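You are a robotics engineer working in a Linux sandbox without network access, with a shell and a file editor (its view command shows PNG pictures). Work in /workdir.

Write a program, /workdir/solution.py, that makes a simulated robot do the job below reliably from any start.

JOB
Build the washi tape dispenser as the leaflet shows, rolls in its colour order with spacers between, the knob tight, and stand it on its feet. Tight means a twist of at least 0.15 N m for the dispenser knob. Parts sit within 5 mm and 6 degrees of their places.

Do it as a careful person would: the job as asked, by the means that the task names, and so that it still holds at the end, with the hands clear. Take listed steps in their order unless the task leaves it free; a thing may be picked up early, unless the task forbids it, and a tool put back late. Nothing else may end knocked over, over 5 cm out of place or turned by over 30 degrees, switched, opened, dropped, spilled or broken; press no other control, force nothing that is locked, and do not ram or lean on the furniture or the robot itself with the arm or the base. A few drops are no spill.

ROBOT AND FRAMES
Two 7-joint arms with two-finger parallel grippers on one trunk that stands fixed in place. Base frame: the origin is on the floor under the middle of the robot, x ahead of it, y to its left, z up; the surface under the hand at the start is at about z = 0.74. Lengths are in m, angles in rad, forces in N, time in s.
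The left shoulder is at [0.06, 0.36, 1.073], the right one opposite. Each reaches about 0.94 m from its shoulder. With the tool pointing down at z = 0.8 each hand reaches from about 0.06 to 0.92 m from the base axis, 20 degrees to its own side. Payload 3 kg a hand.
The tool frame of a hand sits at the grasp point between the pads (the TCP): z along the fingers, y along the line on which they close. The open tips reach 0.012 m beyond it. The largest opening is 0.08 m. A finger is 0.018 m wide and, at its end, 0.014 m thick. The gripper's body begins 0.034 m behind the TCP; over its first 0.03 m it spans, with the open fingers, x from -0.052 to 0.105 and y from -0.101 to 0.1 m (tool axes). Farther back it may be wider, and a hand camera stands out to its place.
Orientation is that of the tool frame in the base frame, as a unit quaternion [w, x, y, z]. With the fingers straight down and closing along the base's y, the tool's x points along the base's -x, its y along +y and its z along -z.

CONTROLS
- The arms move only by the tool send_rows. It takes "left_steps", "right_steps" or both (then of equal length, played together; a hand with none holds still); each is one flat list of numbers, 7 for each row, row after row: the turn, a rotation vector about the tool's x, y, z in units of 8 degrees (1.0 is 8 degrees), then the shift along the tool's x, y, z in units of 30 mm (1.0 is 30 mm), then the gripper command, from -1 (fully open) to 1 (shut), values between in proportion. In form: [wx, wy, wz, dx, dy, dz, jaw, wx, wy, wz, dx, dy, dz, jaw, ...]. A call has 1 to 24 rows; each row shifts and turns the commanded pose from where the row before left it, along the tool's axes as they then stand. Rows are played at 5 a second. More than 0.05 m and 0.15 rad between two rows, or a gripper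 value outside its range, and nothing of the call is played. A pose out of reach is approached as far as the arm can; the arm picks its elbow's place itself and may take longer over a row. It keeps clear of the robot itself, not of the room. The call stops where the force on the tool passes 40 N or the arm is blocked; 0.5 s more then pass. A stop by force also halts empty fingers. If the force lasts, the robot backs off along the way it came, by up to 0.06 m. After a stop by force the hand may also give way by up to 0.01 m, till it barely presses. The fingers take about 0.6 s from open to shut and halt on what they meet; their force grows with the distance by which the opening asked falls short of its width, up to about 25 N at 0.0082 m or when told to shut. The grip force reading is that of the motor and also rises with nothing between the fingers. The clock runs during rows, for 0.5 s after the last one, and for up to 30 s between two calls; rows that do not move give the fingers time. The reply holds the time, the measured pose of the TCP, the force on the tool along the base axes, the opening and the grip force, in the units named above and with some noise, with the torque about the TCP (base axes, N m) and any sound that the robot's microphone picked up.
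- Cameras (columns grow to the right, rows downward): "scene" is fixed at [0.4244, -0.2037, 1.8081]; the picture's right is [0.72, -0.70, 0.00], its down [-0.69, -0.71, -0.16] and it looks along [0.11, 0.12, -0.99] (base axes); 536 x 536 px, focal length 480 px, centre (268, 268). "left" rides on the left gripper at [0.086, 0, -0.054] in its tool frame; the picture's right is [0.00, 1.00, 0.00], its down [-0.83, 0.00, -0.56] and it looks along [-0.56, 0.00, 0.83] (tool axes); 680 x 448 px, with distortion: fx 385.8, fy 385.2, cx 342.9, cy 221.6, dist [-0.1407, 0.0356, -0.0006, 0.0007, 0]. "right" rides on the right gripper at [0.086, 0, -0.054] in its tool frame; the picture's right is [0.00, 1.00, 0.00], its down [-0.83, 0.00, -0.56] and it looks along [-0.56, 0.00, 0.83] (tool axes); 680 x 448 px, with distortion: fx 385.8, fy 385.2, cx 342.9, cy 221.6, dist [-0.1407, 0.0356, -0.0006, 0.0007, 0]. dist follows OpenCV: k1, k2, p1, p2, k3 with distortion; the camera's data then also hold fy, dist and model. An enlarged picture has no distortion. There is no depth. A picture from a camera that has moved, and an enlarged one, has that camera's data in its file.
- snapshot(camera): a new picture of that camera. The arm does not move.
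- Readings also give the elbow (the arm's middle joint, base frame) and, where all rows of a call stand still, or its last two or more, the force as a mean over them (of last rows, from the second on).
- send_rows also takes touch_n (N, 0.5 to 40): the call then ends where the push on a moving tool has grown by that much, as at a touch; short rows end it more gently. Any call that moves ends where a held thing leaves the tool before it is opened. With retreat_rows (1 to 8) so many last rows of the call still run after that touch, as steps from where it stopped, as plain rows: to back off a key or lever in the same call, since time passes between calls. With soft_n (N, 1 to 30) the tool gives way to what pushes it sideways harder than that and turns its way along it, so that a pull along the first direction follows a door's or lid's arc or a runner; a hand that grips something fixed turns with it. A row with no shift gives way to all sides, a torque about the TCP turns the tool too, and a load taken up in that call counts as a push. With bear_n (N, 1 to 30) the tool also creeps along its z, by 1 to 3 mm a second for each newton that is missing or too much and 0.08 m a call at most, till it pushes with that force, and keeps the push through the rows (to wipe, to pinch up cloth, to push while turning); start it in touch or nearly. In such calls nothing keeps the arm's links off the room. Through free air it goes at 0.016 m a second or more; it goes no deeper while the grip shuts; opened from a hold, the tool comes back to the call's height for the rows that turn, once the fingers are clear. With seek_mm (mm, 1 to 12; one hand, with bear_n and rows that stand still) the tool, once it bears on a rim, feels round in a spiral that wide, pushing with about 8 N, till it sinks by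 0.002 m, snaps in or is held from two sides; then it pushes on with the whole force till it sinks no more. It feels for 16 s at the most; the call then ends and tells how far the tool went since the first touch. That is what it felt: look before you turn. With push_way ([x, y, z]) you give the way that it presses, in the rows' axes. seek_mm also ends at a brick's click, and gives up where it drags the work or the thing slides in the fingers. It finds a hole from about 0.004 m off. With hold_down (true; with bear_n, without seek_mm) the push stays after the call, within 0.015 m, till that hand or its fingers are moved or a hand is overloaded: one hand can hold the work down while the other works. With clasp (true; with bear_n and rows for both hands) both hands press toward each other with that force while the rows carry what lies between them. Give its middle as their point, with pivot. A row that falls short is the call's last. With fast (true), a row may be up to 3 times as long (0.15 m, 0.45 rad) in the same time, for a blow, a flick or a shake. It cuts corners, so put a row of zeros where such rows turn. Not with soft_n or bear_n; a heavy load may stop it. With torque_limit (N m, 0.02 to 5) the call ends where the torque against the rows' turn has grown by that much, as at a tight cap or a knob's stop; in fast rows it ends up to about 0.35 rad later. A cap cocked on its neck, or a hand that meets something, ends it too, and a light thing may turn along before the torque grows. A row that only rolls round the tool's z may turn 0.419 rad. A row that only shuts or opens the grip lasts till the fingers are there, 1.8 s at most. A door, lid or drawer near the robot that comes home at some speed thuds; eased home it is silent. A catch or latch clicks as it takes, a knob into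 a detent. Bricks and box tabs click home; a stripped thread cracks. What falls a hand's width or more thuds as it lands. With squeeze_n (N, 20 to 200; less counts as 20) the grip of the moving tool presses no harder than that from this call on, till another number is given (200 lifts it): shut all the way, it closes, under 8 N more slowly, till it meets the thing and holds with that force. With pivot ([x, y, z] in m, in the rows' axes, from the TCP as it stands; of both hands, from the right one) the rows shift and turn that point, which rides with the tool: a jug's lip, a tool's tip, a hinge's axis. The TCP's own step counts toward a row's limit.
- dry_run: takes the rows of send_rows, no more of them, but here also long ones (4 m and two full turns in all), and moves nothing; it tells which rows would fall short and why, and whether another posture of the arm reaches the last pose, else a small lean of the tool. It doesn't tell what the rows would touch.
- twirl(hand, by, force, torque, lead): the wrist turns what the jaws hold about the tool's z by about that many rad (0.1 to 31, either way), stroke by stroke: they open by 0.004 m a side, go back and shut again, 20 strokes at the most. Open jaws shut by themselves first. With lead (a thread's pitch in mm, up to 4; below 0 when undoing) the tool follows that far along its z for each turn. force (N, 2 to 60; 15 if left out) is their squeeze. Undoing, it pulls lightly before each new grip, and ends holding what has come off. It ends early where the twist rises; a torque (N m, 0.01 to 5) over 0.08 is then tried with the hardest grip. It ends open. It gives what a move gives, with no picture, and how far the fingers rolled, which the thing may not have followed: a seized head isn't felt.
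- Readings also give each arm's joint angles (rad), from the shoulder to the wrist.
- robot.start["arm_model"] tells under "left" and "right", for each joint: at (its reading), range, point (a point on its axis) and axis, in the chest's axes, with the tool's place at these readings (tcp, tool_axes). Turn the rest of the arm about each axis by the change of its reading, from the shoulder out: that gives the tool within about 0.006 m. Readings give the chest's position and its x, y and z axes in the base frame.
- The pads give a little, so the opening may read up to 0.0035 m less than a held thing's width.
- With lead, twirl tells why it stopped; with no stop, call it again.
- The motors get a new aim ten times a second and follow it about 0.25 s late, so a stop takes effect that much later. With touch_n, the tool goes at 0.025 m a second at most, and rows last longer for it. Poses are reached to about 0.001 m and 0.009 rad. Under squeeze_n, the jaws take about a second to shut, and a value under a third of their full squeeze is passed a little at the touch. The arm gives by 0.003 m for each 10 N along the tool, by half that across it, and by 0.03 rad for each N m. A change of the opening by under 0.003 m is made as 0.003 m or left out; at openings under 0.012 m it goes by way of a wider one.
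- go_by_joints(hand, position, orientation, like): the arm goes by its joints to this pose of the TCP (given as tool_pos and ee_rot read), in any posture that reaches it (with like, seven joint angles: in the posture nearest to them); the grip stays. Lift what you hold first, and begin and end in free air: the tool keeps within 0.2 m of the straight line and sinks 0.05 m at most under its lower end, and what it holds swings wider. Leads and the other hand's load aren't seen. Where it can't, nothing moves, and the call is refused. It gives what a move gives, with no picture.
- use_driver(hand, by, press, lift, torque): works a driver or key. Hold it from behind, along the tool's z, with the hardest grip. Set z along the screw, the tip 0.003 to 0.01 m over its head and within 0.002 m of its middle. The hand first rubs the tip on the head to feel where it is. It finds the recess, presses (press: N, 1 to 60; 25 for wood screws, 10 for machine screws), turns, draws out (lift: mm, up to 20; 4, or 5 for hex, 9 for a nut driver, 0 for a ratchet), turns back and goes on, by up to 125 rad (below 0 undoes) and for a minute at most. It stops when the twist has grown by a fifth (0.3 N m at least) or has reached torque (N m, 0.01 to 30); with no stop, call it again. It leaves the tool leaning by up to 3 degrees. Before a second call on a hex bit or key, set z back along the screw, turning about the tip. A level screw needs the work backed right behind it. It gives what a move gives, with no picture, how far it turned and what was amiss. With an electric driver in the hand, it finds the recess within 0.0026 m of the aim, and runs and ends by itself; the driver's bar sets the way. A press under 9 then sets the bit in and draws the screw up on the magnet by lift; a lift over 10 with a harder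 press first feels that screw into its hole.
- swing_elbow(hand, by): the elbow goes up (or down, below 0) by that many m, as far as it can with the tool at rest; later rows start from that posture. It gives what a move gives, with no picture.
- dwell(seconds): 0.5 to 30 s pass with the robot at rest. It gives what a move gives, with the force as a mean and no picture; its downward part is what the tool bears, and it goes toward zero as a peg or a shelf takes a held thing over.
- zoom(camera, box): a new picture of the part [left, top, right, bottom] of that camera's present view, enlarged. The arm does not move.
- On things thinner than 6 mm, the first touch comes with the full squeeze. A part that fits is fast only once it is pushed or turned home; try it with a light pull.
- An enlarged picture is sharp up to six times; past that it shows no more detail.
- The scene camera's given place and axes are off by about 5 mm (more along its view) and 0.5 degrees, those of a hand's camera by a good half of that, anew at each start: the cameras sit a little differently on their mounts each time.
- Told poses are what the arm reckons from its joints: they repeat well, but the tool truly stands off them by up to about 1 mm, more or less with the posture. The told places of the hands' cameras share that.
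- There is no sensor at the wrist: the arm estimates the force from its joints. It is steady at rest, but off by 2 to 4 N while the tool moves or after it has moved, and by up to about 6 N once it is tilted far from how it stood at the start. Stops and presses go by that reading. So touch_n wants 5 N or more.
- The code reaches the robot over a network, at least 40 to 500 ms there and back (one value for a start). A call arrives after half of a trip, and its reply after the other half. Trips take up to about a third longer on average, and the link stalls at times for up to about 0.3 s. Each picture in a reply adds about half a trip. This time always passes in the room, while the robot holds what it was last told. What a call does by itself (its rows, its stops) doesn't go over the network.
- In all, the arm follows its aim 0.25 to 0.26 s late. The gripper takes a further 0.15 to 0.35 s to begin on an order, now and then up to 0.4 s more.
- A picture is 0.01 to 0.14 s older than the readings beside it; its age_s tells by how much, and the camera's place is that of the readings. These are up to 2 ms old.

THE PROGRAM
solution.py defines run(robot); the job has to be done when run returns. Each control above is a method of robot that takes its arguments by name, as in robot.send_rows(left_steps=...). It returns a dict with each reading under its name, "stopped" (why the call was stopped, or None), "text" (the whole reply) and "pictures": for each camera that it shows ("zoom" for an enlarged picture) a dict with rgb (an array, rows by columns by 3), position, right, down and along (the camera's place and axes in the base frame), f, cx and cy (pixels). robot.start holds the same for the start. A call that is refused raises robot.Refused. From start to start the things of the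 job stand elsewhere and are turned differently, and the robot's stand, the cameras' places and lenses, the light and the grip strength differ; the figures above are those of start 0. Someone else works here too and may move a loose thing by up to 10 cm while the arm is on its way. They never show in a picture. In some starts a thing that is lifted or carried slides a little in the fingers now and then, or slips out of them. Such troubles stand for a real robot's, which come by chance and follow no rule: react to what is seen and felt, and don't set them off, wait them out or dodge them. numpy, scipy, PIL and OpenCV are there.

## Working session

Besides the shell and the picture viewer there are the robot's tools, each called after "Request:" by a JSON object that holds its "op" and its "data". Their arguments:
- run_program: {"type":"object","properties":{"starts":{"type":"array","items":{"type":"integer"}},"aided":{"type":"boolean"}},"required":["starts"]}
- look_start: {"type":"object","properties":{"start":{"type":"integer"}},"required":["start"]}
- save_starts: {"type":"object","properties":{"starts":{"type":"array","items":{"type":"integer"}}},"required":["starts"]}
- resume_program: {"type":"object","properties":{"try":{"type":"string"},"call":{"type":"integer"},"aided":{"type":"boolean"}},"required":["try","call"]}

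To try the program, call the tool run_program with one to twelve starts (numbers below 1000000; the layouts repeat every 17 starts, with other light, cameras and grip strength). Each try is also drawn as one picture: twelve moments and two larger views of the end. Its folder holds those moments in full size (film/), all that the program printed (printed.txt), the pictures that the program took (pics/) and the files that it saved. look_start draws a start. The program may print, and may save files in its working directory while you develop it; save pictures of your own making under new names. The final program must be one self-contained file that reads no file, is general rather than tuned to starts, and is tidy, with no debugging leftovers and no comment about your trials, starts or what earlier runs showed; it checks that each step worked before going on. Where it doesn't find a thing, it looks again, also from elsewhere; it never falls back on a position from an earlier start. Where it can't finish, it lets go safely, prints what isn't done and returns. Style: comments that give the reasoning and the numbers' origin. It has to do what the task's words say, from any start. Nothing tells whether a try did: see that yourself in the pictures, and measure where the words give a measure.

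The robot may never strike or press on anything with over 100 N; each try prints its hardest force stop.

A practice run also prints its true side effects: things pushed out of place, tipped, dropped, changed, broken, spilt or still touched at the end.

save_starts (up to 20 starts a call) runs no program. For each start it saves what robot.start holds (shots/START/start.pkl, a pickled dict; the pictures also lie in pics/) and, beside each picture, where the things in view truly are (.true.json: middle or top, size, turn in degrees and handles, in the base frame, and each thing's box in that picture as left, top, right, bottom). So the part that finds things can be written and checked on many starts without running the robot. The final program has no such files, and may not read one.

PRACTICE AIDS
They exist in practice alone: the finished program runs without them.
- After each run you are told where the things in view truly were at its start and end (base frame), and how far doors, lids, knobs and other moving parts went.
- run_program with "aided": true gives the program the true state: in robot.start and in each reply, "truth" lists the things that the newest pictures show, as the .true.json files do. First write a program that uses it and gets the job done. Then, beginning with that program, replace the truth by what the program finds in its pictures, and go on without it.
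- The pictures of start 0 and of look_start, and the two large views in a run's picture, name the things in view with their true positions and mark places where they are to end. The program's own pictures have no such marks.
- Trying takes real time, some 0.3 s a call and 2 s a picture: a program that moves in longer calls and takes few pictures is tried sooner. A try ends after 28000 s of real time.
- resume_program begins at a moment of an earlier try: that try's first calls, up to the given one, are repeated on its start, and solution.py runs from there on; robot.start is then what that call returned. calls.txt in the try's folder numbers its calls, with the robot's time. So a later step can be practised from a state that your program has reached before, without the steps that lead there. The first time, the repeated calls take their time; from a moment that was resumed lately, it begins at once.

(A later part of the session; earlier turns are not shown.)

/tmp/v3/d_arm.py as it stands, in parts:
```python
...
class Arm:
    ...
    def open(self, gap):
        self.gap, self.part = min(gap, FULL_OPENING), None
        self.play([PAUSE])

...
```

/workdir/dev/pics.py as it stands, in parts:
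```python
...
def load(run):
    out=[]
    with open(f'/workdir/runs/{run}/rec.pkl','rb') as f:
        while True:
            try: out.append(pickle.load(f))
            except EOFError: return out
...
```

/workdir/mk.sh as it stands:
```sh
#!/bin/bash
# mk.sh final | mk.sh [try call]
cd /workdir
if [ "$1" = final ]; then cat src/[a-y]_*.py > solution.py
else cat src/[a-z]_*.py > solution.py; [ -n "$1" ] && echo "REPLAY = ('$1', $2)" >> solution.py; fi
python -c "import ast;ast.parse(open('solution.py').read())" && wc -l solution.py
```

```bash
cd /workdir; export OMP_NUM_THREADS=1; (python dev/hand.py src 0 > /tmp/h0.txt & python dev/hand.py src 1 > /tmp/h1.txt; wait); cat /tmp/h0.txt /tmp/h1.txt | cut -c1-200; rm -rf keep/src_040; cp -r src keep/src_040; ./mk.sh final; cp solution.py keep/final_040.py; awk 'length>100' solution.py; grep -n "print(" solution.py
```

```text
137 98 spacer 2 q 0.46 was 0.59 differs 16.2 from expected 18.4 [-1.1  0.7 -0.8]
273 248 knob q 0.67 was 0.67 differs 0.0 from expected 0.7 [ 0.0  0.0  0.0]
434 fits {'ring': np.float64(0.12), 'rail': np.float64(0.15), 'side': np.float64(0.13), 'knob': np.float64(0.13)}
114 70 spacer 1 q 0.94 was 0.73 differs 9.5 from expected 7.0 [ 1.9  0.0 -3.3]
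114 92 spacer 1 q 0.92 was 0.63 differs 9.3 from expected 7.2 [ 1.1 -0.1 -2.4]
120 241 knob q 0.67 was 0.67 differs 0.0 from expected 1.1 [ 0.0  0.0  0.0]
148 70 spacer 1 q 0.85 was 0.68 differs 9.8 from expected 1.1 [ 2.2  0.0 -3.3]
148 76 spacer 1 q 0.89 was 0.25 differs 78.2 from expected 62.4 [ 3.8 -0.2 -0.9]
148 115 spacer 2 q 0.88 was 0.70 differs 9.9 from expected 1.1 [ 2.1  0.0 -3.3]
222 206 rail q 0.96 was 0.82 differs 27.5 from expected 24.6 [-0.5 -0.2 14.5]
239 241 knob q 0.64 was 0.64 differs 0.0 from expected 1.3 [ 0.0  0.0  0.0]
438 fits {'ring': np.float64(0.12), 'rail': np.float64(0.15), 'side': np.float64(0.13), 'knob': np.float64(0.14)}
1907 solution.py
1051:                print(f"Trying again to {name}: {trouble}.")
1905:        print(f"Stopped: {trouble}. Not done: {'; '.join(name for name, _ in job.todo)}.")
```

Request:
{"op": "run_program", "data": {"starts": [149,150,151,152,153,154,155,156,157,158,159,160]}}

```text
start 149: the program ran to its end; ended at 758 s after 350 calls; force stops 0; side effects: none; picture: runs/040_start149/film.png
truly, at the start (base frame, m): dispenser axle middle [0.759, 0.097, 0.808], turned -128.0 degrees; pink washi roll middle [0.764, 0.364, 0.751], turned -103.0 degrees; spacer disc middle [0.652, -0.096, 0.753], turned -88.0 degrees; orange washi roll middle [0.704, 0.46, 0.751], turned -103.0 degrees; spacer disc middle [0.655, -0.176, 0.753], turned -88.0 degrees; yellow washi roll middle [0.745, 0.286, 0.751], turned -103.0 degrees; spacer disc middle [0.657, -0.256, 0.753], turned -88.0 degrees; green washi roll middle [0.667, 0.304, 0.751], turned -103.0 degrees; spacer disc middle [0.732, -0.093, 0.753], turned -88.0 degrees; blue washi roll middle [0.782, 0.441, 0.751], turned -103.0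 degrees; spacer disc middle [0.735, -0.173, 0.753], turned -88.0 degrees; purple washi roll middle [0.686, 0.382, 0.751], turned -103.0 degrees; tape rail middle [0.855, 0.393, 0.809], turned -103.0 degrees; dispenser side middle [0.816, -0.166, 0.756], turned -178.0 degrees; dispenser knob middle [0.833, 0.301, 0.753], turned -103.0 degrees; green spacer tray middle [0.737, -0.173, 0.746], turned -88.0 degrees
truly, at the end (base frame, m): dispenser axle middle [0.68, 0.106, 0.768], turned -125.0 degrees; pink washi roll middle [0.728, 0.128, 0.769], turned 129.0 degrees; spacer disc middle [0.707, 0.111, 0.77], turned -52.0 degrees; orange washi roll middle [0.714, 0.117, 0.769], turned 128.0 degrees; spacer disc middle [0.679, 0.089, 0.77], turned -52.0 degrees; yellow washi roll middle [0.7, 0.106, 0.77], turned 128.0 degrees; spacer disc middle [0.665, 0.078, 0.77], turned -52.0 degrees; green washi roll middle [0.686, 0.095, 0.77], turned 128.0 degrees; spacer disc middle [0.721, 0.122, 0.769], turned -53.0 degrees; blue washi roll middle [0.672, 0.084, 0.77], turned -53.0 degrees; spacer disc middle [0.693, 0.1, 0.77], turned -52.0 degrees; purple washi roll middle [0.657, 0.073, 0.77], turned 128.0 degrees; tape rail middle [0.665, 0.134, 0.762], turned 133.0 degrees; dispenser side middle [0.638, 0.074, 0.769], turned 146.0 degrees; dispenser knob middle [0.636, 0.055, 0.771], turned 128.0 degrees; grey tape tray middle [0.765, 0.363, 0.757], turned -103.0 degrees

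start 150: the program ran to its end; ended at 728 s after 369 calls; force stops 0; side effects: none; picture: runs/040_start150/film.png
truly, at the start (base frame, m): dispenser axle middle [0.838, -0.109, 0.808], turned -24.0 degrees; pink washi roll middle [0.735, 0.236, 0.751], turned -95.0 degrees; spacer disc middle [0.671, -0.248, 0.753], turned -91.0 degrees; orange washi roll middle [0.662, 0.322, 0.751], turned -95.0 degrees; spacer disc middle [0.67, -0.328, 0.753], turned -91.0 degrees; yellow washi roll middle [0.729, 0.156, 0.751], turned -95.0 degrees; spacer disc middle [0.668, -0.408, 0.753], turned -91.0 degrees; green washi roll middle [0.649, 0.163, 0.751], turned -95.0 degrees; spacer disc middle [0.751, -0.25, 0.753], turned -91.0 degrees; blue washi roll middle [0.742, 0.316, 0.751], turned -95.0 degrees; spacer disc middle [0.75, -0.33, 0.753], turned -91.0 degrees; purple washi roll middle [0.656, 0.243, 0.751], turned -95.0 degrees; tape rail middle [0.821, 0.279, 0.809], turned -95.0 degrees; dispenser side middle [0.832, -0.326, 0.756], turned 179.0 degrees; dispenser knob middle [0.813, 0.184, 0.753], turned -95.0 degrees; green spacer tray middle [0.752, -0.33, 0.746], turned -91.0 degrees
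truly, at the end (base frame, m): dispenser axle middle [0.68, -0.039, 0.768], turned -134.0 degrees; pink washi roll middle [0.732, -0.027, 0.769], turned 118.0 degrees; spacer disc middle [0.724, -0.031, 0.769], turned -63.0 degrees; orange washi roll middle [0.716, -0.035, 0.769], turned 118.0 degrees; spacer disc middle [0.692, -0.047, 0.77], turned -63.0 degrees; yellow washi roll middle [0.7, -0.043, 0.77], turned -64.0 degrees; spacer disc middle [0.66, -0.064, 0.77], turned -62.0 degrees; spacer disc middle [0.708, -0.039, 0.77], turned -63.0 degrees; spacer disc middle [0.676, -0.056, 0.77], turned -63.0 degrees; tape rail middle [0.671, -0.008, 0.762], turned -65.0 degrees; dispenser side middle [0.633, -0.063, 0.768], turned 141.0 degrees; dispenser knob middle [0.627, -0.081, 0.771], turned 118.0 degrees; green spacer tray middle [0.752, -0.33, 0.746], turned -91.0 degrees; grey tape tray middle [0.737, 0.236, 0.757], turned -95.0 degrees

start 151: the program ran to its end; ended at 686 s after 372 calls; force stops 0; side effects: none; picture: runs/040_start151/film.png
truly, at the start (base frame, m): dispenser axle middle [0.735, 0.135, 0.808], turned 148.0 degrees; pink washi roll middle [0.767, 0.371, 0.751], turned -92.0 degrees; spacer disc middle [0.714, -0.087, 0.753], turned -93.0 degrees; orange washi roll middle [0.691, 0.454, 0.751], turned -92.0 degrees; spacer disc middle [0.71, -0.167, 0.753], turned -93.0 degrees; yellow washi roll middle [0.764, 0.291, 0.751], turned -92.0 degrees; spacer disc middle [0.706, -0.247, 0.753], turned -93.0 degrees; green washi roll middle [0.684, 0.294, 0.751], turned -92.0 degrees; spacer disc middle [0.794, -0.091, 0.753], turned -93.0 degrees; blue washi roll middle [0.771, 0.451, 0.751], turned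 -92.0 degrees; spacer disc middle [0.79, -0.171, 0.753], turned -93.0 degrees; purple washi roll middle [0.687, 0.374, 0.751], turned -92.0 degrees; tape rail middle [0.851, 0.418, 0.809], turned -92.0 degrees; dispenser side middle [0.872, -0.17, 0.756], turned 177.0 degrees; dispenser knob middle [0.848, 0.323, 0.753], turned -92.0 degrees; grey tape tray middle [0.769, 0.371, 0.757], turned -92.0 degrees
truly, at the end (base frame, m): dispenser axle middle [0.718, 0.104, 0.769], turned 121.0 degrees; pink washi roll middle [0.766, 0.126, 0.77], turned 128.0 degrees; spacer disc middle [0.759, 0.121, 0.77], turned -51.0 degrees; orange washi roll middle [0.752, 0.115, 0.77], turned 128.0 degrees; spacer disc middle [0.731, 0.098, 0.77], turned -51.0 degrees; yellow washi roll middle [0.738, 0.104, 0.77], turned -51.0 degrees; spacer disc middle [0.702, 0.076, 0.77], turned -51.0 degrees; green washi roll middle [0.723, 0.093, 0.77], turned -51.0 degrees; spacer disc middle [0.745, 0.109, 0.77], turned -51.0 degrees; blue washi roll middle [0.709, 0.081, 0.77], turned -51.0 degrees; spacer disc middle [0.716, 0.087, 0.769], turned -51.0 degrees; purple washi roll middle [0.695, 0.07, 0.769], turned 128.0 degrees; tape rail middle [0.702, 0.132, 0.762], turned 118.0 degrees; dispenser side middle [0.676, 0.072, 0.768], turned 0.0 degrees; dispenser knob middle [0.674, 0.053, 0.77], turned 128.0 degrees; grey tape tray middle [0.769, 0.371, 0.757], turned -92.0 degrees
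Trying again to fit the orange roll: the fingers did not get hold of the part.
Trying again to fit the orange roll: the fingers did not get hold of the part.
Trying again to fit the orange roll: the fingers did not get hold of the part.

start 152: the program ran to its end; ended at 654 s after 367 calls; force stops 0; side effects: none; picture: runs/040_start152/film.png
truly, at the start (base frame, m): dispenser axle middle [0.712, 0.131, 0.808], turned -6.0 degrees; pink washi roll middle [0.657, 0.367, 0.751], turned -83.0 degrees; spacer disc middle [0.566, -0.082, 0.753], turned -91.0 degrees; orange washi roll middle [0.568, 0.437, 0.751], turned -83.0 degrees; spacer disc middle [0.565, -0.162, 0.753], turned -91.0 degrees; yellow washi roll middle [0.668, 0.288, 0.751], turned -83.0 degrees; spacer disc middle [0.563, -0.242, 0.753], turned -91.0 degrees; green washi roll middle [0.588, 0.278, 0.751], turned -83.0 degrees; spacer disc middle [0.646, -0.083, 0.753], turned -91.0 degrees; blue washi roll middle [0.647, 0.447, 0.751], turned -83.0 degrees; spacer disc middle [0.645, -0.163, 0.753], turned -91.0 degrees; purple washi roll middle [0.578, 0.357, 0.751], turned -83.0 degrees; tape rail middle [0.733, 0.427, 0.809], turned -83.0 degrees; dispenser side middle [0.727, -0.16, 0.756], turned 179.0 degrees; dispenser knob middle [0.745, 0.333, 0.753], turned -83.0 degrees; grey tape tray middle [0.659, 0.368, 0.757], turned -83.0 degrees
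truly, at the end (base frame, m): dispenser axle middle [0.597, 0.105, 0.769], turned -133.0 degrees; pink washi roll middle [0.646, 0.125, 0.769], turned 127.0 degrees; spacer disc middle [0.624, 0.109, 0.77], turned -55.0 degrees; orange washi roll middle [0.632, 0.115, 0.77], turned 126.0 degrees; spacer disc middle [0.595, 0.088, 0.77], turned -55.0 degrees; yellow washi roll middle [0.617, 0.104, 0.77], turned -56.0 degrees; spacer disc middle [0.581, 0.078, 0.77], turned -55.0 degrees; green washi roll middle [0.602, 0.094, 0.77], turned -57.0 degrees; spacer disc middle [0.639, 0.12, 0.77], turned -55.0 degrees; blue washi roll middle [0.588, 0.083, 0.77], turned -56.0 degrees; spacer disc middle [0.61, 0.099, 0.77], turned -55.0 degrees; purple washi roll middle [0.573, 0.073, 0.77], turned 127.0 degrees; tape rail middle [0.583, 0.134, 0.762], turned -58.0 degrees; dispenser side middle [0.554, 0.075, 0.769], turned 144.0 degrees; dispenser knob middle [0.551, 0.057, 0.771], turned 126.0 degrees; green spacer tray middle [0.647, -0.163, 0.746], turned -91.0 degrees

start 153: the program ran to its end; ended at 655 s after 344 calls; force stops 0; side effects: none; picture: runs/040_start153/film.png
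truly, at the start (base frame, m): dispenser axle middle [0.788, -0.09, 0.808], turned -53.0 degrees; pink washi roll middle [0.731, 0.186, 0.751], turned -95.0 degrees; spacer disc middle [0.613, -0.286, 0.753], turned -90.0 degrees; orange washi roll middle [0.659, 0.273, 0.751], turned -95.0 degrees; spacer disc middle [0.612, -0.366, 0.753], turned -90.0 degrees; yellow washi roll middle [0.724, 0.106, 0.751], turned -95.0 degrees; spacer disc middle [0.612, -0.446, 0.753], turned -90.0 degrees; green washi roll middle [0.645, 0.114, 0.751], turned -95.0 degrees; spacer disc middle [0.693, -0.287, 0.753], turned -90.0 degrees; blue washi roll middle [0.738, 0.266, 0.751], turned -95.0 degrees; spacer disc middle [0.692, -0.367, 0.753], turned -90.0 degrees; purple washi roll middle [0.652, 0.193, 0.751], turned -95.0 degrees; tape rail middle [0.818, 0.229, 0.809], turned -95.0 degrees; dispenser side middle [0.774, -0.362, 0.756], turned 180.0 degrees; dispenser knob middle [0.809, 0.134, 0.753], turned -95.0 degrees; green spacer tray middle [0.694, -0.367, 0.746], turned -90.0 degrees
truly, at the end (base frame, m): dispenser axle middle [0.652, -0.076, 0.768], turned -145.0 degrees; pink washi roll middle [0.704, -0.067, 0.769], turned 114.0 degrees; spacer disc middle [0.679, -0.078, 0.77], turned -67.0 degrees; orange washi roll middle [0.688, -0.075, 0.769], turned -67.0 degrees; yellow washi roll middle [0.671, -0.082, 0.769], turned -67.0 degrees; spacer disc middle [0.696, -0.071, 0.769], turned -67.0 degrees; spacer disc middle [0.663, -0.085, 0.77], turned -67.0 degrees; tape rail middle [0.644, -0.045, 0.761], turned -66.0 degrees; dispenser side middle [0.604, -0.097, 0.768], turned -135.0 degrees; dispenser knob middle [0.596, -0.114, 0.771], turned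 114.0 degrees; green spacer tray middle [0.694, -0.367, 0.746], turned -90.0 degrees; grey tape tray middle [0.733, 0.186, 0.757], turned -95.0 degrees

start 154: the program ran to its end; ended at 610 s after 352 calls; force stops 0; side effects: none; picture: runs/040_start154/film.png
truly, at the start (base frame, m): dispenser axle middle [0.556, 0.09, 0.808], turned 51.0 degrees; pink washi roll middle [0.586, 0.367, 0.751], turned -85.0 degrees; spacer disc middle [0.529, -0.088, 0.753], turned -96.0 degrees; orange washi roll middle [0.499, 0.44, 0.751], turned -85.0 degrees; spacer disc middle [0.521, -0.167, 0.753], turned -96.0 degrees; yellow washi roll middle [0.593, 0.288, 0.751], turned -85.0 degrees; spacer disc middle [0.513, -0.247, 0.753], turned -96.0 degrees; green washi roll middle [0.514, 0.28, 0.751], turned -85.0 degrees; spacer disc middle [0.609, -0.096, 0.753], turned -96.0 degrees; blue washi roll middle [0.579, 0.447, 0.751], turned -85.0 degrees; spacer disc middle [0.601, -0.175, 0.753], turned -96.0 degrees; purple washi roll middle [0.506, 0.36, 0.751], turned -85.0 degrees; tape rail middle [0.663, 0.425, 0.809], turned -85.0 degrees; dispenser side middle [0.683, -0.179, 0.756], turned 174.0 degrees; dispenser knob middle [0.672, 0.33, 0.753], turned -85.0 degrees; grey tape tray middle [0.588, 0.367, 0.757], turned -85.0 degrees
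truly, at the end (base frame, m): dispenser axle middle [0.577, 0.103, 0.768], turned -131.0 degrees; pink washi roll middle [0.627, 0.12, 0.769], turned 124.0 degrees; spacer disc middle [0.619, 0.115, 0.769], turned -57.0 degrees; orange washi roll middle [0.612, 0.11, 0.769], turned 123.0 degrees; spacer disc middle [0.589, 0.095, 0.77], turned -57.0 degrees; yellow washi roll middle [0.597, 0.1, 0.77], turned -58.0 degrees; spacer disc middle [0.559, 0.076, 0.77], turned -56.0 degrees; green washi roll middle [0.582, 0.091, 0.77], turned -61.0 degrees; spacer disc middle [0.604, 0.105, 0.77], turned -57.0 degrees; blue washi roll middle [0.567, 0.081, 0.77], turned -58.0 degrees; spacer disc middle [0.574, 0.086, 0.77], turned -57.0 degrees; purple washi roll middle [0.552, 0.071, 0.77], turned 124.0 degrees; tape rail middle [0.564, 0.132, 0.762], turned -59.0 degrees; dispenser side middle [0.533, 0.074, 0.769], turned 149.0 degrees; dispenser knob middle [0.529, 0.056, 0.771], turned 124.0 degrees; grey tape tray middle [0.588, 0.367, 0.757], turned -85.0 degrees

start 155: the program ran to its end; ended at 656 s after 357 calls; force stops 0; side effects: none; picture: runs/040_start155/film.png
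truly, at the start (base frame, m): dispenser axle middle [0.572, -0.013, 0.808], turned 11.0 degrees; pink washi roll middle [0.606, 0.262, 0.751], turned -85.0 degrees; spacer disc middle [0.536, -0.197, 0.753], turned -88.0 degrees; orange washi roll middle [0.52, 0.335, 0.751], turned -85.0 degrees; spacer disc middle [0.539, -0.277, 0.753], turned -88.0 degrees; yellow washi roll middle [0.613, 0.182, 0.751], turned -85.0 degrees; spacer disc middle [0.542, -0.357, 0.753], turned -88.0 degrees; green washi roll middle [0.534, 0.176, 0.751], turned -85.0 degrees; spacer disc middle [0.616, -0.195, 0.753], turned -88.0 degrees; blue washi roll middle [0.6, 0.342, 0.751], turned -85.0 degrees; spacer disc middle [0.619, -0.275, 0.753], turned -88.0 degrees; purple washi roll middle [0.527, 0.255, 0.751], turned -85.0 degrees; tape rail middle [0.684, 0.319, 0.809], turned -85.0 degrees; dispenser side middle [0.701, -0.267, 0.756], turned -178.0 degrees; dispenser knob middle [0.692, 0.224, 0.753], turned -85.0 degrees; grey tape tray middle [0.608, 0.262, 0.757], turned -85.0 degrees
truly, at the end (base frame, m): dispenser axle middle [0.599, 0.003, 0.768], turned 109.0 degrees; pink washi roll middle [0.651, 0.014, 0.77], turned 116.0 degrees; spacer disc middle [0.643, 0.01, 0.77], turned -64.0 degrees; orange washi roll middle [0.634, 0.006, 0.77], turned 116.0 degrees; spacer disc middle [0.61, -0.006, 0.769], turned -64.0 degrees; yellow washi roll middle [0.618, -0.002, 0.77], turned -64.0 degrees; spacer disc middle [0.578, -0.022, 0.77], turned -64.0 degrees; green washi roll middle [0.602, -0.01, 0.77], turned -64.0 degrees; spacer disc middle [0.626, 0.002, 0.769], turned -64.0 degrees; blue washi roll middle [0.586, -0.018, 0.769], turned -64.0 degrees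; spacer disc middle [0.594, -0.014, 0.769], turned -64.0 degrees; purple washi roll middle [0.57, -0.026, 0.769], turned 115.0 degrees; tape rail middle [0.59, 0.033, 0.761], turned -62.0 degrees; dispenser side middle [0.552, -0.021, 0.768], turned -29.0 degrees; dispenser knob middle [0.545, -0.038, 0.77], turned 116.0 degrees; grey tape tray middle [0.608, 0.262, 0.757], turned -85.0 degrees
Trying again to fit the orange roll: the fingers did not get hold of the part.

start 156: the program ran to its end; ended at 701 s after 345 calls; force stops 0; side effects: none; picture: runs/040_start156/film.png
truly, at the start (base frame, m): dispenser axle middle [0.724, 0.018, 0.808], turned -32.0 degrees; pink washi roll middle [0.698, 0.225, 0.751], turned -90.0 degrees; spacer disc middle [0.634, -0.233, 0.753], turned -94.0 degrees; orange washi roll middle [0.618, 0.305, 0.751], turned -90.0 degrees; spacer disc middle [0.629, -0.313, 0.753], turned -94.0 degrees; yellow washi roll middle [0.698, 0.145, 0.751], turned -90.0 degrees; spacer disc middle [0.624, -0.392, 0.753], turned -94.0 degrees; green washi roll middle [0.618, 0.145, 0.751], turned -90.0 degrees; spacer disc middle [0.714, -0.238, 0.753], turned -94.0 degrees; blue washi roll middle [0.698, 0.305, 0.751], turned -90.0 degrees; spacer disc middle [0.709, -0.318, 0.753], turned -94.0 degrees; purple washi roll middle [0.618, 0.225, 0.751], turned -90.0 degrees; tape rail middle [0.78, 0.275, 0.809], turned -90.0 degrees; dispenser side middle [0.791, -0.319, 0.756], turned 176.0 degrees; dispenser knob middle [0.78, 0.18, 0.753], turned -90.0 degrees; grey tape tray middle [0.7, 0.225, 0.757], turned -90.0 degrees
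truly, at the end (base frame, m): dispenser axle middle [0.645, -0.037, 0.768], turned -133.0 degrees; pink washi roll middle [0.697, -0.027, 0.769], turned 116.0 degrees; spacer disc middle [0.689, -0.03, 0.769], turned -65.0 degrees; orange washi roll middle [0.681, -0.034, 0.769], turned -65.0 degrees; spacer disc middle [0.656, -0.046, 0.77], turned -64.0 degrees; yellow washi roll middle [0.664, -0.042, 0.769], turned -65.0 degrees; spacer disc middle [0.624, -0.062, 0.769], turned -64.0 degrees; green washi roll middle [0.648, -0.05, 0.769], turned -65.0 degrees; spacer disc middle [0.673, -0.038, 0.77], turned -65.0 degrees; blue washi roll middle [0.632, -0.058, 0.77], turned -65.0 degrees; spacer disc middle [0.64, -0.054, 0.77], turned -64.0 degrees; purple washi roll middle [0.615, -0.066, 0.77], turned -64.0 degrees; tape rail middle [0.636, -0.007, 0.761], turned -65.0 degrees; dispenser side middle [0.597, -0.06, 0.768], turned -166.0 degrees; dispenser knob middle [0.591, -0.077, 0.771], turned 116.0 degrees; grey tape tray middle [0.7, 0.225, 0.757], turned -90.0 degrees

start 157: the program ran to its end; ended at 700 s after 352 calls; force stops 0; side effects: none; picture: runs/040_start157/film.png
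truly, at the start (base frame, m): dispenser axle middle [0.747, 0.001, 0.808], turned -6.0 degrees; pink washi roll middle [0.709, 0.261, 0.751], turned -108.0 degrees; spacer disc middle [0.634, -0.18, 0.753], turned -91.0 degrees; orange washi roll middle [0.657, 0.362, 0.751], turned -108.0 degrees; spacer disc middle [0.633, -0.26, 0.753], turned -91.0 degrees; yellow washi roll middle [0.684, 0.185, 0.751], turned -108.0 degrees; spacer disc middle [0.632, -0.34, 0.753], turned -91.0 degrees; green washi roll middle [0.608, 0.21, 0.751], turned -108.0 degrees; spacer disc middle [0.714, -0.181, 0.753], turned -91.0 degrees; blue washi roll middle [0.733, 0.337, 0.751], turned -108.0 degrees; spacer disc middle [0.713, -0.261, 0.753], turned -91.0 degrees; purple washi roll middle [0.632, 0.286, 0.751], turned -108.0 degrees; tape rail middle [0.802, 0.284, 0.809], turned -108.0 degrees; dispenser side middle [0.795, -0.257, 0.756], turned 179.0 degrees; dispenser knob middle [0.773, 0.193, 0.753], turned -108.0 degrees; grey tape tray middle [0.71, 0.261, 0.757], turned -108.0 degrees
truly, at the end (base frame, m): dispenser axle middle [0.669, 0.008, 0.768], turned -136.0 degrees; pink washi roll middle [0.719, 0.023, 0.769], turned 121.0 degrees; spacer disc middle [0.712, 0.018, 0.769], turned -60.0 degrees; orange washi roll middle [0.704, 0.014, 0.769], turned 120.0 degrees; spacer disc middle [0.68, 0.0, 0.77], turned -60.0 degrees; yellow washi roll middle [0.688, 0.004, 0.769], turned 120.0 degrees; spacer disc middle [0.649, -0.018, 0.77], turned -60.0 degrees; green washi roll middle [0.673, -0.004, 0.77], turned 120.0 degrees; spacer disc middle [0.696, 0.009, 0.769], turned -60.0 degrees; blue washi roll middle [0.657, -0.013, 0.77], turned -61.0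 degrees; spacer disc middle [0.665, -0.009, 0.77], turned -60.0 degrees; purple washi roll middle [0.641, -0.022, 0.77], turned 121.0 degrees; tape rail middle [0.658, 0.038, 0.761], turned -63.0 degrees; dispenser side middle [0.623, -0.019, 0.768], turned 173.0 degrees; dispenser knob middle [0.618, -0.036, 0.771], turned 120.0 degrees; green spacer tray middle [0.715, -0.261, 0.746], turned -91.0 degrees

start 158: the program ran to its end; ended at 795 s after 416 calls; force stops 0; side effects: none; picture: runs/040_start158/film.png
truly, at the start (base frame, m): dispenser axle middle [0.863, -0.094, 0.808], turned 25.0 degrees; pink washi roll middle [0.766, 0.222, 0.751], turned -95.0 degrees; spacer disc middle [0.707, -0.24, 0.753], turned -90.0 degrees; orange washi roll middle [0.692, 0.308, 0.751], turned -95.0 degrees; spacer disc middle [0.707, -0.32, 0.753], turned -90.0 degrees; yellow washi roll middle [0.76, 0.143, 0.751], turned -95.0 degrees; spacer disc middle [0.708, -0.4, 0.753], turned -90.0 degrees; green washi roll middle [0.68, 0.149, 0.751], turned -95.0 degrees; spacer disc middle [0.787, -0.24, 0.753], turned -90.0 degrees; blue washi roll middle [0.772, 0.302, 0.751], turned -95.0 degrees; spacer disc middle [0.787, -0.32, 0.753], turned -90.0 degrees; purple washi roll middle [0.686, 0.229, 0.751], turned -95.0 degrees; tape rail middle [0.852, 0.266, 0.809], turned -95.0 degrees; dispenser side middle [0.869, -0.314, 0.756], turned -180.0 degrees; dispenser knob middle [0.844, 0.171, 0.753], turned -95.0 degrees; green spacer tray middle [0.789, -0.32, 0.746], turned -90.0 degrees
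truly, at the end (base frame, m): dispenser axle middle [0.715, -0.041, 0.768], turned -13.0 degrees; pink washi roll middle [0.766, -0.028, 0.769], turned 118.0 degrees; spacer disc middle [0.758, -0.032, 0.769], turned -61.0 degrees; orange washi roll middle [0.75, -0.036, 0.769], turned 119.0 degrees; spacer disc middle [0.727, -0.049, 0.769], turned -61.0 degrees; yellow washi roll middle [0.735, -0.045, 0.769], turned -61.0 degrees; spacer disc middle [0.695, -0.067, 0.769], turned -61.0 degrees; green washi roll middle [0.719, -0.054, 0.769], turned -61.0 degrees; spacer disc middle [0.742, -0.041, 0.769], turned -61.0 degrees; blue washi roll middle [0.703, -0.062, 0.769], turned -61.0 degrees; spacer disc middle [0.711, -0.058, 0.769], turned -61.0 degrees; purple washi roll middle [0.687, -0.071, 0.769], turned 118.0 degrees; tape rail middle [0.705, -0.011, 0.761], turned -62.0 degrees; dispenser side middle [0.669, -0.066, 0.768], turned 63.0 degrees; dispenser knob middle [0.663, -0.084, 0.77], turned 118.0 degrees; green spacer tray middle [0.766, -0.32, 0.746], turned -90.0 degrees
Trying again to fit the knob: the knob missed the stud.
Trying again to fit the knob: the knob missed the stud.

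start 159: the program ran to its end; ended at 608 s after 351 calls; force stops 0; side effects: none; picture: runs/040_start159/film.png
truly, at the start (base frame, m): dispenser axle middle [0.612, -0.158, 0.808], turned 50.0 degrees; pink washi roll middle [0.6, 0.15, 0.751], turned -91.0 degrees; spacer disc middle [0.524, -0.291, 0.753], turned -89.0 degrees; orange washi roll middle [0.522, 0.232, 0.751], turned -91.0 degrees; spacer disc middle [0.526, -0.371, 0.753], turned -89.0 degrees; yellow washi roll middle [0.598, 0.07, 0.751], turned -91.0 degrees; spacer disc middle [0.528, -0.451, 0.753], turned -89.0 degrees; green washi roll middle [0.518, 0.072, 0.751], turned -91.0 degrees; spacer disc middle [0.604, -0.289, 0.753], turned -89.0 degrees; blue washi roll middle [0.601, 0.23, 0.751], turned -91.0 degrees; spacer disc middle [0.606, -0.369, 0.753], turned -89.0 degrees; purple washi roll middle [0.52, 0.152, 0.751], turned -91.0 degrees; tape rail middle [0.683, 0.198, 0.809], turned -91.0 degrees; dispenser side middle [0.688, -0.362, 0.756], turned -179.0 degrees; dispenser knob middle [0.681, 0.103, 0.753], turned -91.0 degrees; grey tape tray middle [0.602, 0.15, 0.757], turned -91.0 degrees
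truly, at the end (base frame, m): dispenser axle middle [0.596, -0.099, 0.768], turned -134.0 degrees; pink washi roll middle [0.648, -0.094, 0.769], turned 110.0 degrees; spacer disc middle [0.623, -0.103, 0.769], turned -71.0 degrees; orange washi roll middle [0.631, -0.1, 0.769], turned -71.0 degrees; spacer disc middle [0.589, -0.115, 0.77], turned -70.0 degrees; yellow washi roll middle [0.614, -0.106, 0.769], turned -71.0 degrees; spacer disc middle [0.572, -0.121, 0.77], turned -70.0 degrees; green washi roll middle [0.597, -0.112, 0.769], turned -71.0 degrees; spacer disc middle [0.64, -0.097, 0.769], turned -71.0 degrees; blue washi roll middle [0.58, -0.118, 0.769], turned -71.0 degrees; spacer disc middle [0.606, -0.109, 0.77], turned -70.0 degrees; purple washi roll middle [0.563, -0.124, 0.769], turned -133.0 degrees; tape rail middle [0.59, -0.068, 0.761], turned -70.0 degrees; dispenser side middle [0.546, -0.117, 0.768], turned -129.0 degrees; dispenser knob middle [0.537, -0.133, 0.77], turned 110.0 degrees; grey tape tray middle [0.602, 0.15, 0.757], turned -91.0 degrees

start 160: the program ran to its end; ended at 588 s after 350 calls; force stops 0; side effects: none; picture: runs/040_start160/film.png
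truly, at the start (base frame, m): dispenser axle middle [0.72, 0.031, 0.808], turned 158.0 degrees; pink washi roll middle [0.704, 0.26, 0.751], turned -84.0 degrees; spacer disc middle [0.606, -0.187, 0.753], turned -90.0 degrees; orange washi roll middle [0.617, 0.331, 0.751], turned -84.0 degrees; spacer disc middle [0.606, -0.267, 0.753], turned -90.0 degrees; yellow washi roll middle [0.713, 0.181, 0.751], turned -84.0 degrees; spacer disc middle [0.606, -0.347, 0.753], turned -90.0 degrees; green washi roll middle [0.633, 0.172, 0.751], turned -84.0 degrees; spacer disc middle [0.686, -0.187, 0.753], turned -90.0 degrees; blue washi roll middle [0.696, 0.34, 0.751], turned -84.0 degrees; spacer disc middle [0.686, -0.267, 0.753], turned -90.0 degrees; purple washi roll middle [0.625, 0.252, 0.751], turned -84.0 degrees; tape rail middle [0.781, 0.318, 0.809], turned -84.0 degrees; dispenser side middle [0.768, -0.262, 0.756], turned -180.0 degrees; dispenser knob middle [0.791, 0.224, 0.753], turned -84.0 degrees; green spacer tray middle [0.688, -0.267, 0.746], turned -90.0 degrees
truly, at the end (base frame, m): dispenser axle middle [0.668, 0.005, 0.768], turned -85.0 degrees; pink washi roll middle [0.719, 0.02, 0.769], turned 120.0 degrees; spacer disc middle [0.696, 0.006, 0.769], turned -60.0 degrees; orange washi roll middle [0.704, 0.011, 0.769], turned -60.0 degrees; spacer disc middle [0.665, -0.012, 0.769], turned -60.0 degrees; yellow washi roll middle [0.688, 0.002, 0.769], turned -60.0 degrees; spacer disc middle [0.649, -0.021, 0.769], turned -60.0 degrees; green washi roll middle [0.673, -0.007, 0.769], turned -60.0 degrees; spacer disc middle [0.712, 0.015, 0.769], turned -60.0 degrees; blue washi roll middle [0.657, -0.016, 0.769], turned -60.0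 degrees; spacer disc middle [0.68, -0.003, 0.769], turned -60.0 degrees; purple washi roll middle [0.641, -0.025, 0.769], turned 121.0 degrees; tape rail middle [0.658, 0.034, 0.762], turned -61.0 degrees; dispenser side middle [0.623, -0.022, 0.769], turned 123.0 degrees; dispenser knob middle [0.617, -0.039, 0.77], turned 120.0 degrees; green spacer tray middle [0.688, -0.267, 0.746], turned -90.0 degrees
```

```bash
cd /workdir; ls runs/040_start151; ls runs/040_start151/pics | tail -4; ls runs/040_start151/film; python - <<'E'
import cv2,glob,numpy as np
ims=[]
for s in range(149,161):
    f=sorted(glob.glob(f'/workdir/runs/040_start{s}/pics/*.png'))[-1]
    im=cv2.imread(f); h,w=im.shape[:2]
    im=im[40:360,150:530].copy(); cv2.putText(im,str(s),(5,25),0,.8,(0,0,255),2); ims.append(im)
cv2.imwrite('/workdir/view/ends.png',np.vstack([np.hstack(ims[i:i+4]) for i in (0,4,8)]))
E
sed -n 60,110p runs/040_start151/calls.txt | cut -c1-220
```

```text
calls.txt
film
film.png
pics
printed.txt
solution.py
409_left.json
409_left.png
419_left.json
419_left.png
00_0s.png
01_28s.png
02_71s.png
03_96s.png
04_126s.png
05_160s.png
06_226s.png
07_283s.png
08_354s.png
09_440s.png
10_612s.png
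11_686s.png
60 113.0 s send_rows
61 114.7 s send_rows
62 118.1 s send_rows
63 118.3 s snapshot
64 120.5 s send_rows
65 122.4 s send_rows
66 123.5 s send_rows
67 126.3 s send_rows
68 126.5 s zoom
69 129.4 s send_rows
70 132.2 s send_rows
71 132.4 s snapshot
72 133.6 s send_rows
73 135.1 s send_rows
74 138.0 s send_rows
75 139.2 s send_rows
76 141.7 s send_rows
77 145.5 s send_rows
78 145.7 s snapshot
79 151.4 s send_rows
80 151.6 s snapshot
81 154.2 s send_rows
82 155.7 s send_rows
83 158.0 s send_rows
84 160.4 s send_rows
85 160.6 s snapshot
86 163.3 s send_rows
87 164.8 s send_rows
88 167.1 s send_rows
89 169.9 s send_rows
90 170.1 s snapshot
91 172.8 s send_rows
92 174.3 s send_rows
93 176.0 s send_rows
94 180.5 s send_rows
95 180.7 s snapshot
96 182.8 s send_rows
97 184.9 s send_rows
98 186.2 s send_rows
99 187.9 s send_rows
100 188.1 s zoom
101 191.2 s send_rows
102 194.3 s send_rows
103 194.5 s snapshot
104 195.8 s send_rows
105 197.0 s send_rows
106 198.7 s send_rows
107 202.0 s send_rows
108 202.2 s snapshot
109 204.6 s send_rows
110 206.5 s send_rows
```

View /workdir/view/ends.png

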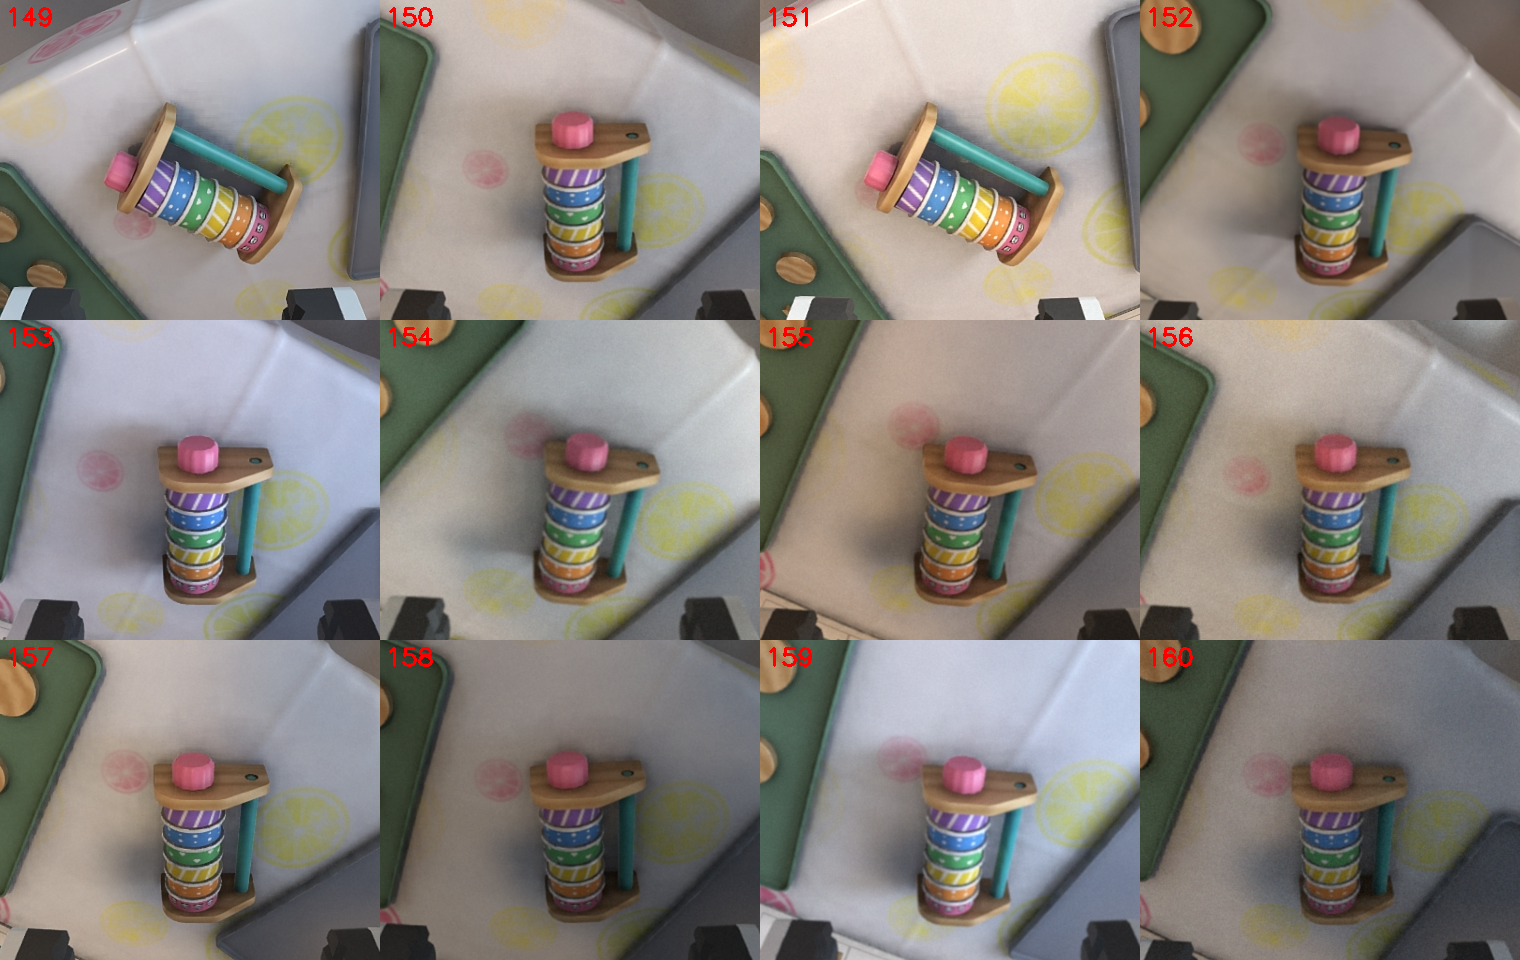

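```bash
cd /workdir; ls runs/040_start151/pics/*.png | sed -n 18,40p | xargs -n1 basename | tr '\n' ' '; echo; ls runs/040_start155/pics/*.png | sed -n 18,40p | xargs -n1 basename| tr '\n' ' '; echo; grep -n snapshot runs/040_start155/calls.txt | sed -n 14,26p | tr '\n' ' '; echo;  ls runs/040_start158/pics/*.png | tail -48 | xargs -n1 basename| tr '\n' ' '; grep -n "snapshot\|zoom" runs/040_start151/calls.txt | sed -n 19,41p | tr '\n' ' '
```

```text
041_left.png 044_left.png 055_left.png 057_left.png 064_left.png 070_zoom.png 074_right.png 080_right.png 086_zoom.png 089_left.png 098_left.png 101_left.png 107_left.png 113_left.png 119_left.png 124_zoom.png 128_right.png 134_right.png 139_zoom.png 143_left.png 149_left.png 154_zoom.png 158_right.png 
041_left.png 045_right.png 055_right.png 060_left.png 066_left.png 072_zoom.png 076_right.png 082_right.png 088_zoom.png 092_left.png 101_left.png 103_left.png 109_left.png 115_zoom.png 119_right.png 125_right.png 130_zoom.png 134_left.png 140_left.png 147_zoom.png 151_right.png 156_right.png 162_zoom.png 
30:30 51.8 s snapshot 33:33 57.9 s snapshot 36:36 67.5 s snapshot 44:44 83.5 s snapshot 47:47 89.4 s snapshot 52:52 98.0 s snapshot 60:60 113.0 s snapshot 65:65 120.8 s snapshot 73:73 135.8 s snapshot 80:80 149.1 s snapshot 82:82 154.4 s snapshot 87:87 164.7 s snapshot 95:95 179.5 s snapshot 
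206_left.png 212_zoom.png 215_right.png 220_right.png 226_zoom.png 229_left.png 235_left.png 240_zoom.png 242_left.png 248_left.png 251_zoom.png 252_zoom.png 254_zoom.png 261_zoom.png 271_right.png 277_right.png 278_zoom.png 279_zoom.png 281_zoom.png 292_zoom.png 296_left.png 301_left.png 302_zoom.png 304_zoom.png 315_left.png 318_left.png 319_zoom.png 321_zoom.png 331_left.png 334_left.png 335_zoom.png 337_zoom.png 349_zoom.png 351_left.png 361_left.png 369_left.png 378_left.png 388_left.png 396_left.png 405_left.png 413_left.png 422_left.png 431_left.png 441_left.png 443_left.png 451_left.png 453_left.png 465_right.png 50:50 96.4 s snapshot 55:55 104.0 s zoom 58:58 110.5 s snapshot 63:63 118.3 s snapshot 68:68 126.5 s zoom 71:71 132.4 s snapshot 78:78 145.7 s snapshot 80:80 151.6 s snapshot 85:85 160.6 s snapshot 90:90 170.1 s snapshot 95:95 180.7 s snapshot 100:100 188.1 s zoom 103:103 194.5 s snapshot 108:108 202.2 s snapshot 113:113 210.8 s zoom 116:116 217.8 s snapshot 121:121 226.1 s snapshot 126:126 233.8 s zoom 129:129 240.2 s snapshot 134:134 249.1 s snapshot 139:139 257.5 s zoom 142:142 263.7 s snapshot 147:147 272.2 s snapshot 
```

```bash
cd /workdir; python - <<'E'
import cv2,glob,numpy as np,json
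def sheet(items,name,cols=3):
    ims=[]
    for r,n in items:
        f=glob.glob(f'/workdir/runs/040_start{r}/pics/{n:03d}_*.png')[0]
        im=cv2.resize(cv2.imread(f),(600,395)); cv2.putText(im,f'{r}:{n}',(5,25),0,.8,(0,0,255),2); ims.append(im)
        j=json.load(open(f[:-3]+'json')); print(r,n,j['position'],j['along'],j['right'])
    while len(ims)%cols: ims.append(ims[0]*0)
    cv2.imwrite(f'/workdir/view/{name}.png',np.vstack([np.hstack(ims[i:i+cols]) for i in range(0,len(ims),cols)]))
sheet([(151,98),(151,101),(151,107),(151,113),(151,119),(155,101),(155,103),(155,109),(155,115)],'a')
sheet([(158,n) for n in (301,302,304,315,318,319,321,331,334,335,337,349)],'b')
E
```

```text
151 98 [0.6263, 0.5114, 0.8741] [0.4206, -0.3741, -0.8265] [0.6669, 0.7451, 0.0021]
151 101 [0.5848, 0.4204, 0.8729] [0.561, 0.0604, -0.8256] [-0.1092, 0.994, -0.0015]
151 107 [0.5946, 0.3914, 0.8737] [0.5002, 0.2522, -0.8283] [-0.4464, 0.8948, 0.0029]
151 113 [0.5878, 0.4501, 0.8724] [0.5465, -0.1287, -0.8275] [0.2344, 0.9721, 0.0036]
151 119 [0.6467, 0.0871, 0.979] [0.5138, -0.2413, -0.8232] [0.4242, 0.9055, -0.0007]
155 101 [0.461, 0.2717, 0.8733] [0.3838, 0.4133, -0.8258] [-0.7285, 0.6851, 0.0042]
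155 103 [0.4635, 0.2977, 0.8734] [0.5427, 0.1513, -0.8262] [-0.2662, 0.9639, 0.0016]
155 109 [0.5421, 0.0355, 0.9808] [0.4749, -0.3087, -0.8241] [0.5535, 0.8329, 0.007]
155 115 [0.5194, 0.0518, 0.9893] [0.4673, -0.3168, -0.8254] [0.5587, 0.8294, -0.002]
158 301 [0.661, 0.0288, 0.9687] [0.5792, -0.3145, -0.7521] [0.4783, 0.8782, 0.001]
158 302 [0.6609, 0.0288, 0.9686] [0.579, -0.3144, -0.7523] [0.4783, 0.8782, 0.001]
158 304 [0.6363, 0.0445, 0.9358] [0.5771, -0.3251, -0.7492] [0.4858, 0.874, -0.005]
158 315 [0.6363, 0.0438, 0.9354] [0.5771, -0.3253, -0.7491] [0.4862, 0.8739, -0.0049]
158 318 [0.6625, 0.0296, 0.9683] [0.5806, -0.3217, -0.748] [0.4791, 0.8778, -0.0058]
158 319 [0.6625, 0.0296, 0.9683] [0.5806, -0.3218, -0.748] [0.4791, 0.8778, -0.0059]
158 321 [0.6368, 0.044, 0.9363] [0.5807, -0.3219, -0.7478] [0.4788, 0.8779, -0.006]
158 331 [0.6366, 0.044, 0.9359] [0.5741, -0.3265, -0.7508] [0.4846, 0.8746, -0.0097]
158 334 [0.6631, 0.0299, 0.9693] [0.5743, -0.3269, -0.7505] [0.485, 0.8744, -0.0096]
158 335 [0.6631, 0.0299, 0.9693] [0.5743, -0.3268, -0.7506] [0.4849, 0.8745, -0.0097]
158 337 [0.6363, 0.0451, 0.9361] [0.5744, -0.3263, -0.7507] [0.4845, 0.8748, -0.0095]
158 349 [0.6094, 0.0071, 0.9903] [0.5612, -0.037, -0.8268] [0.0638, 0.998, -0.0013]
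```

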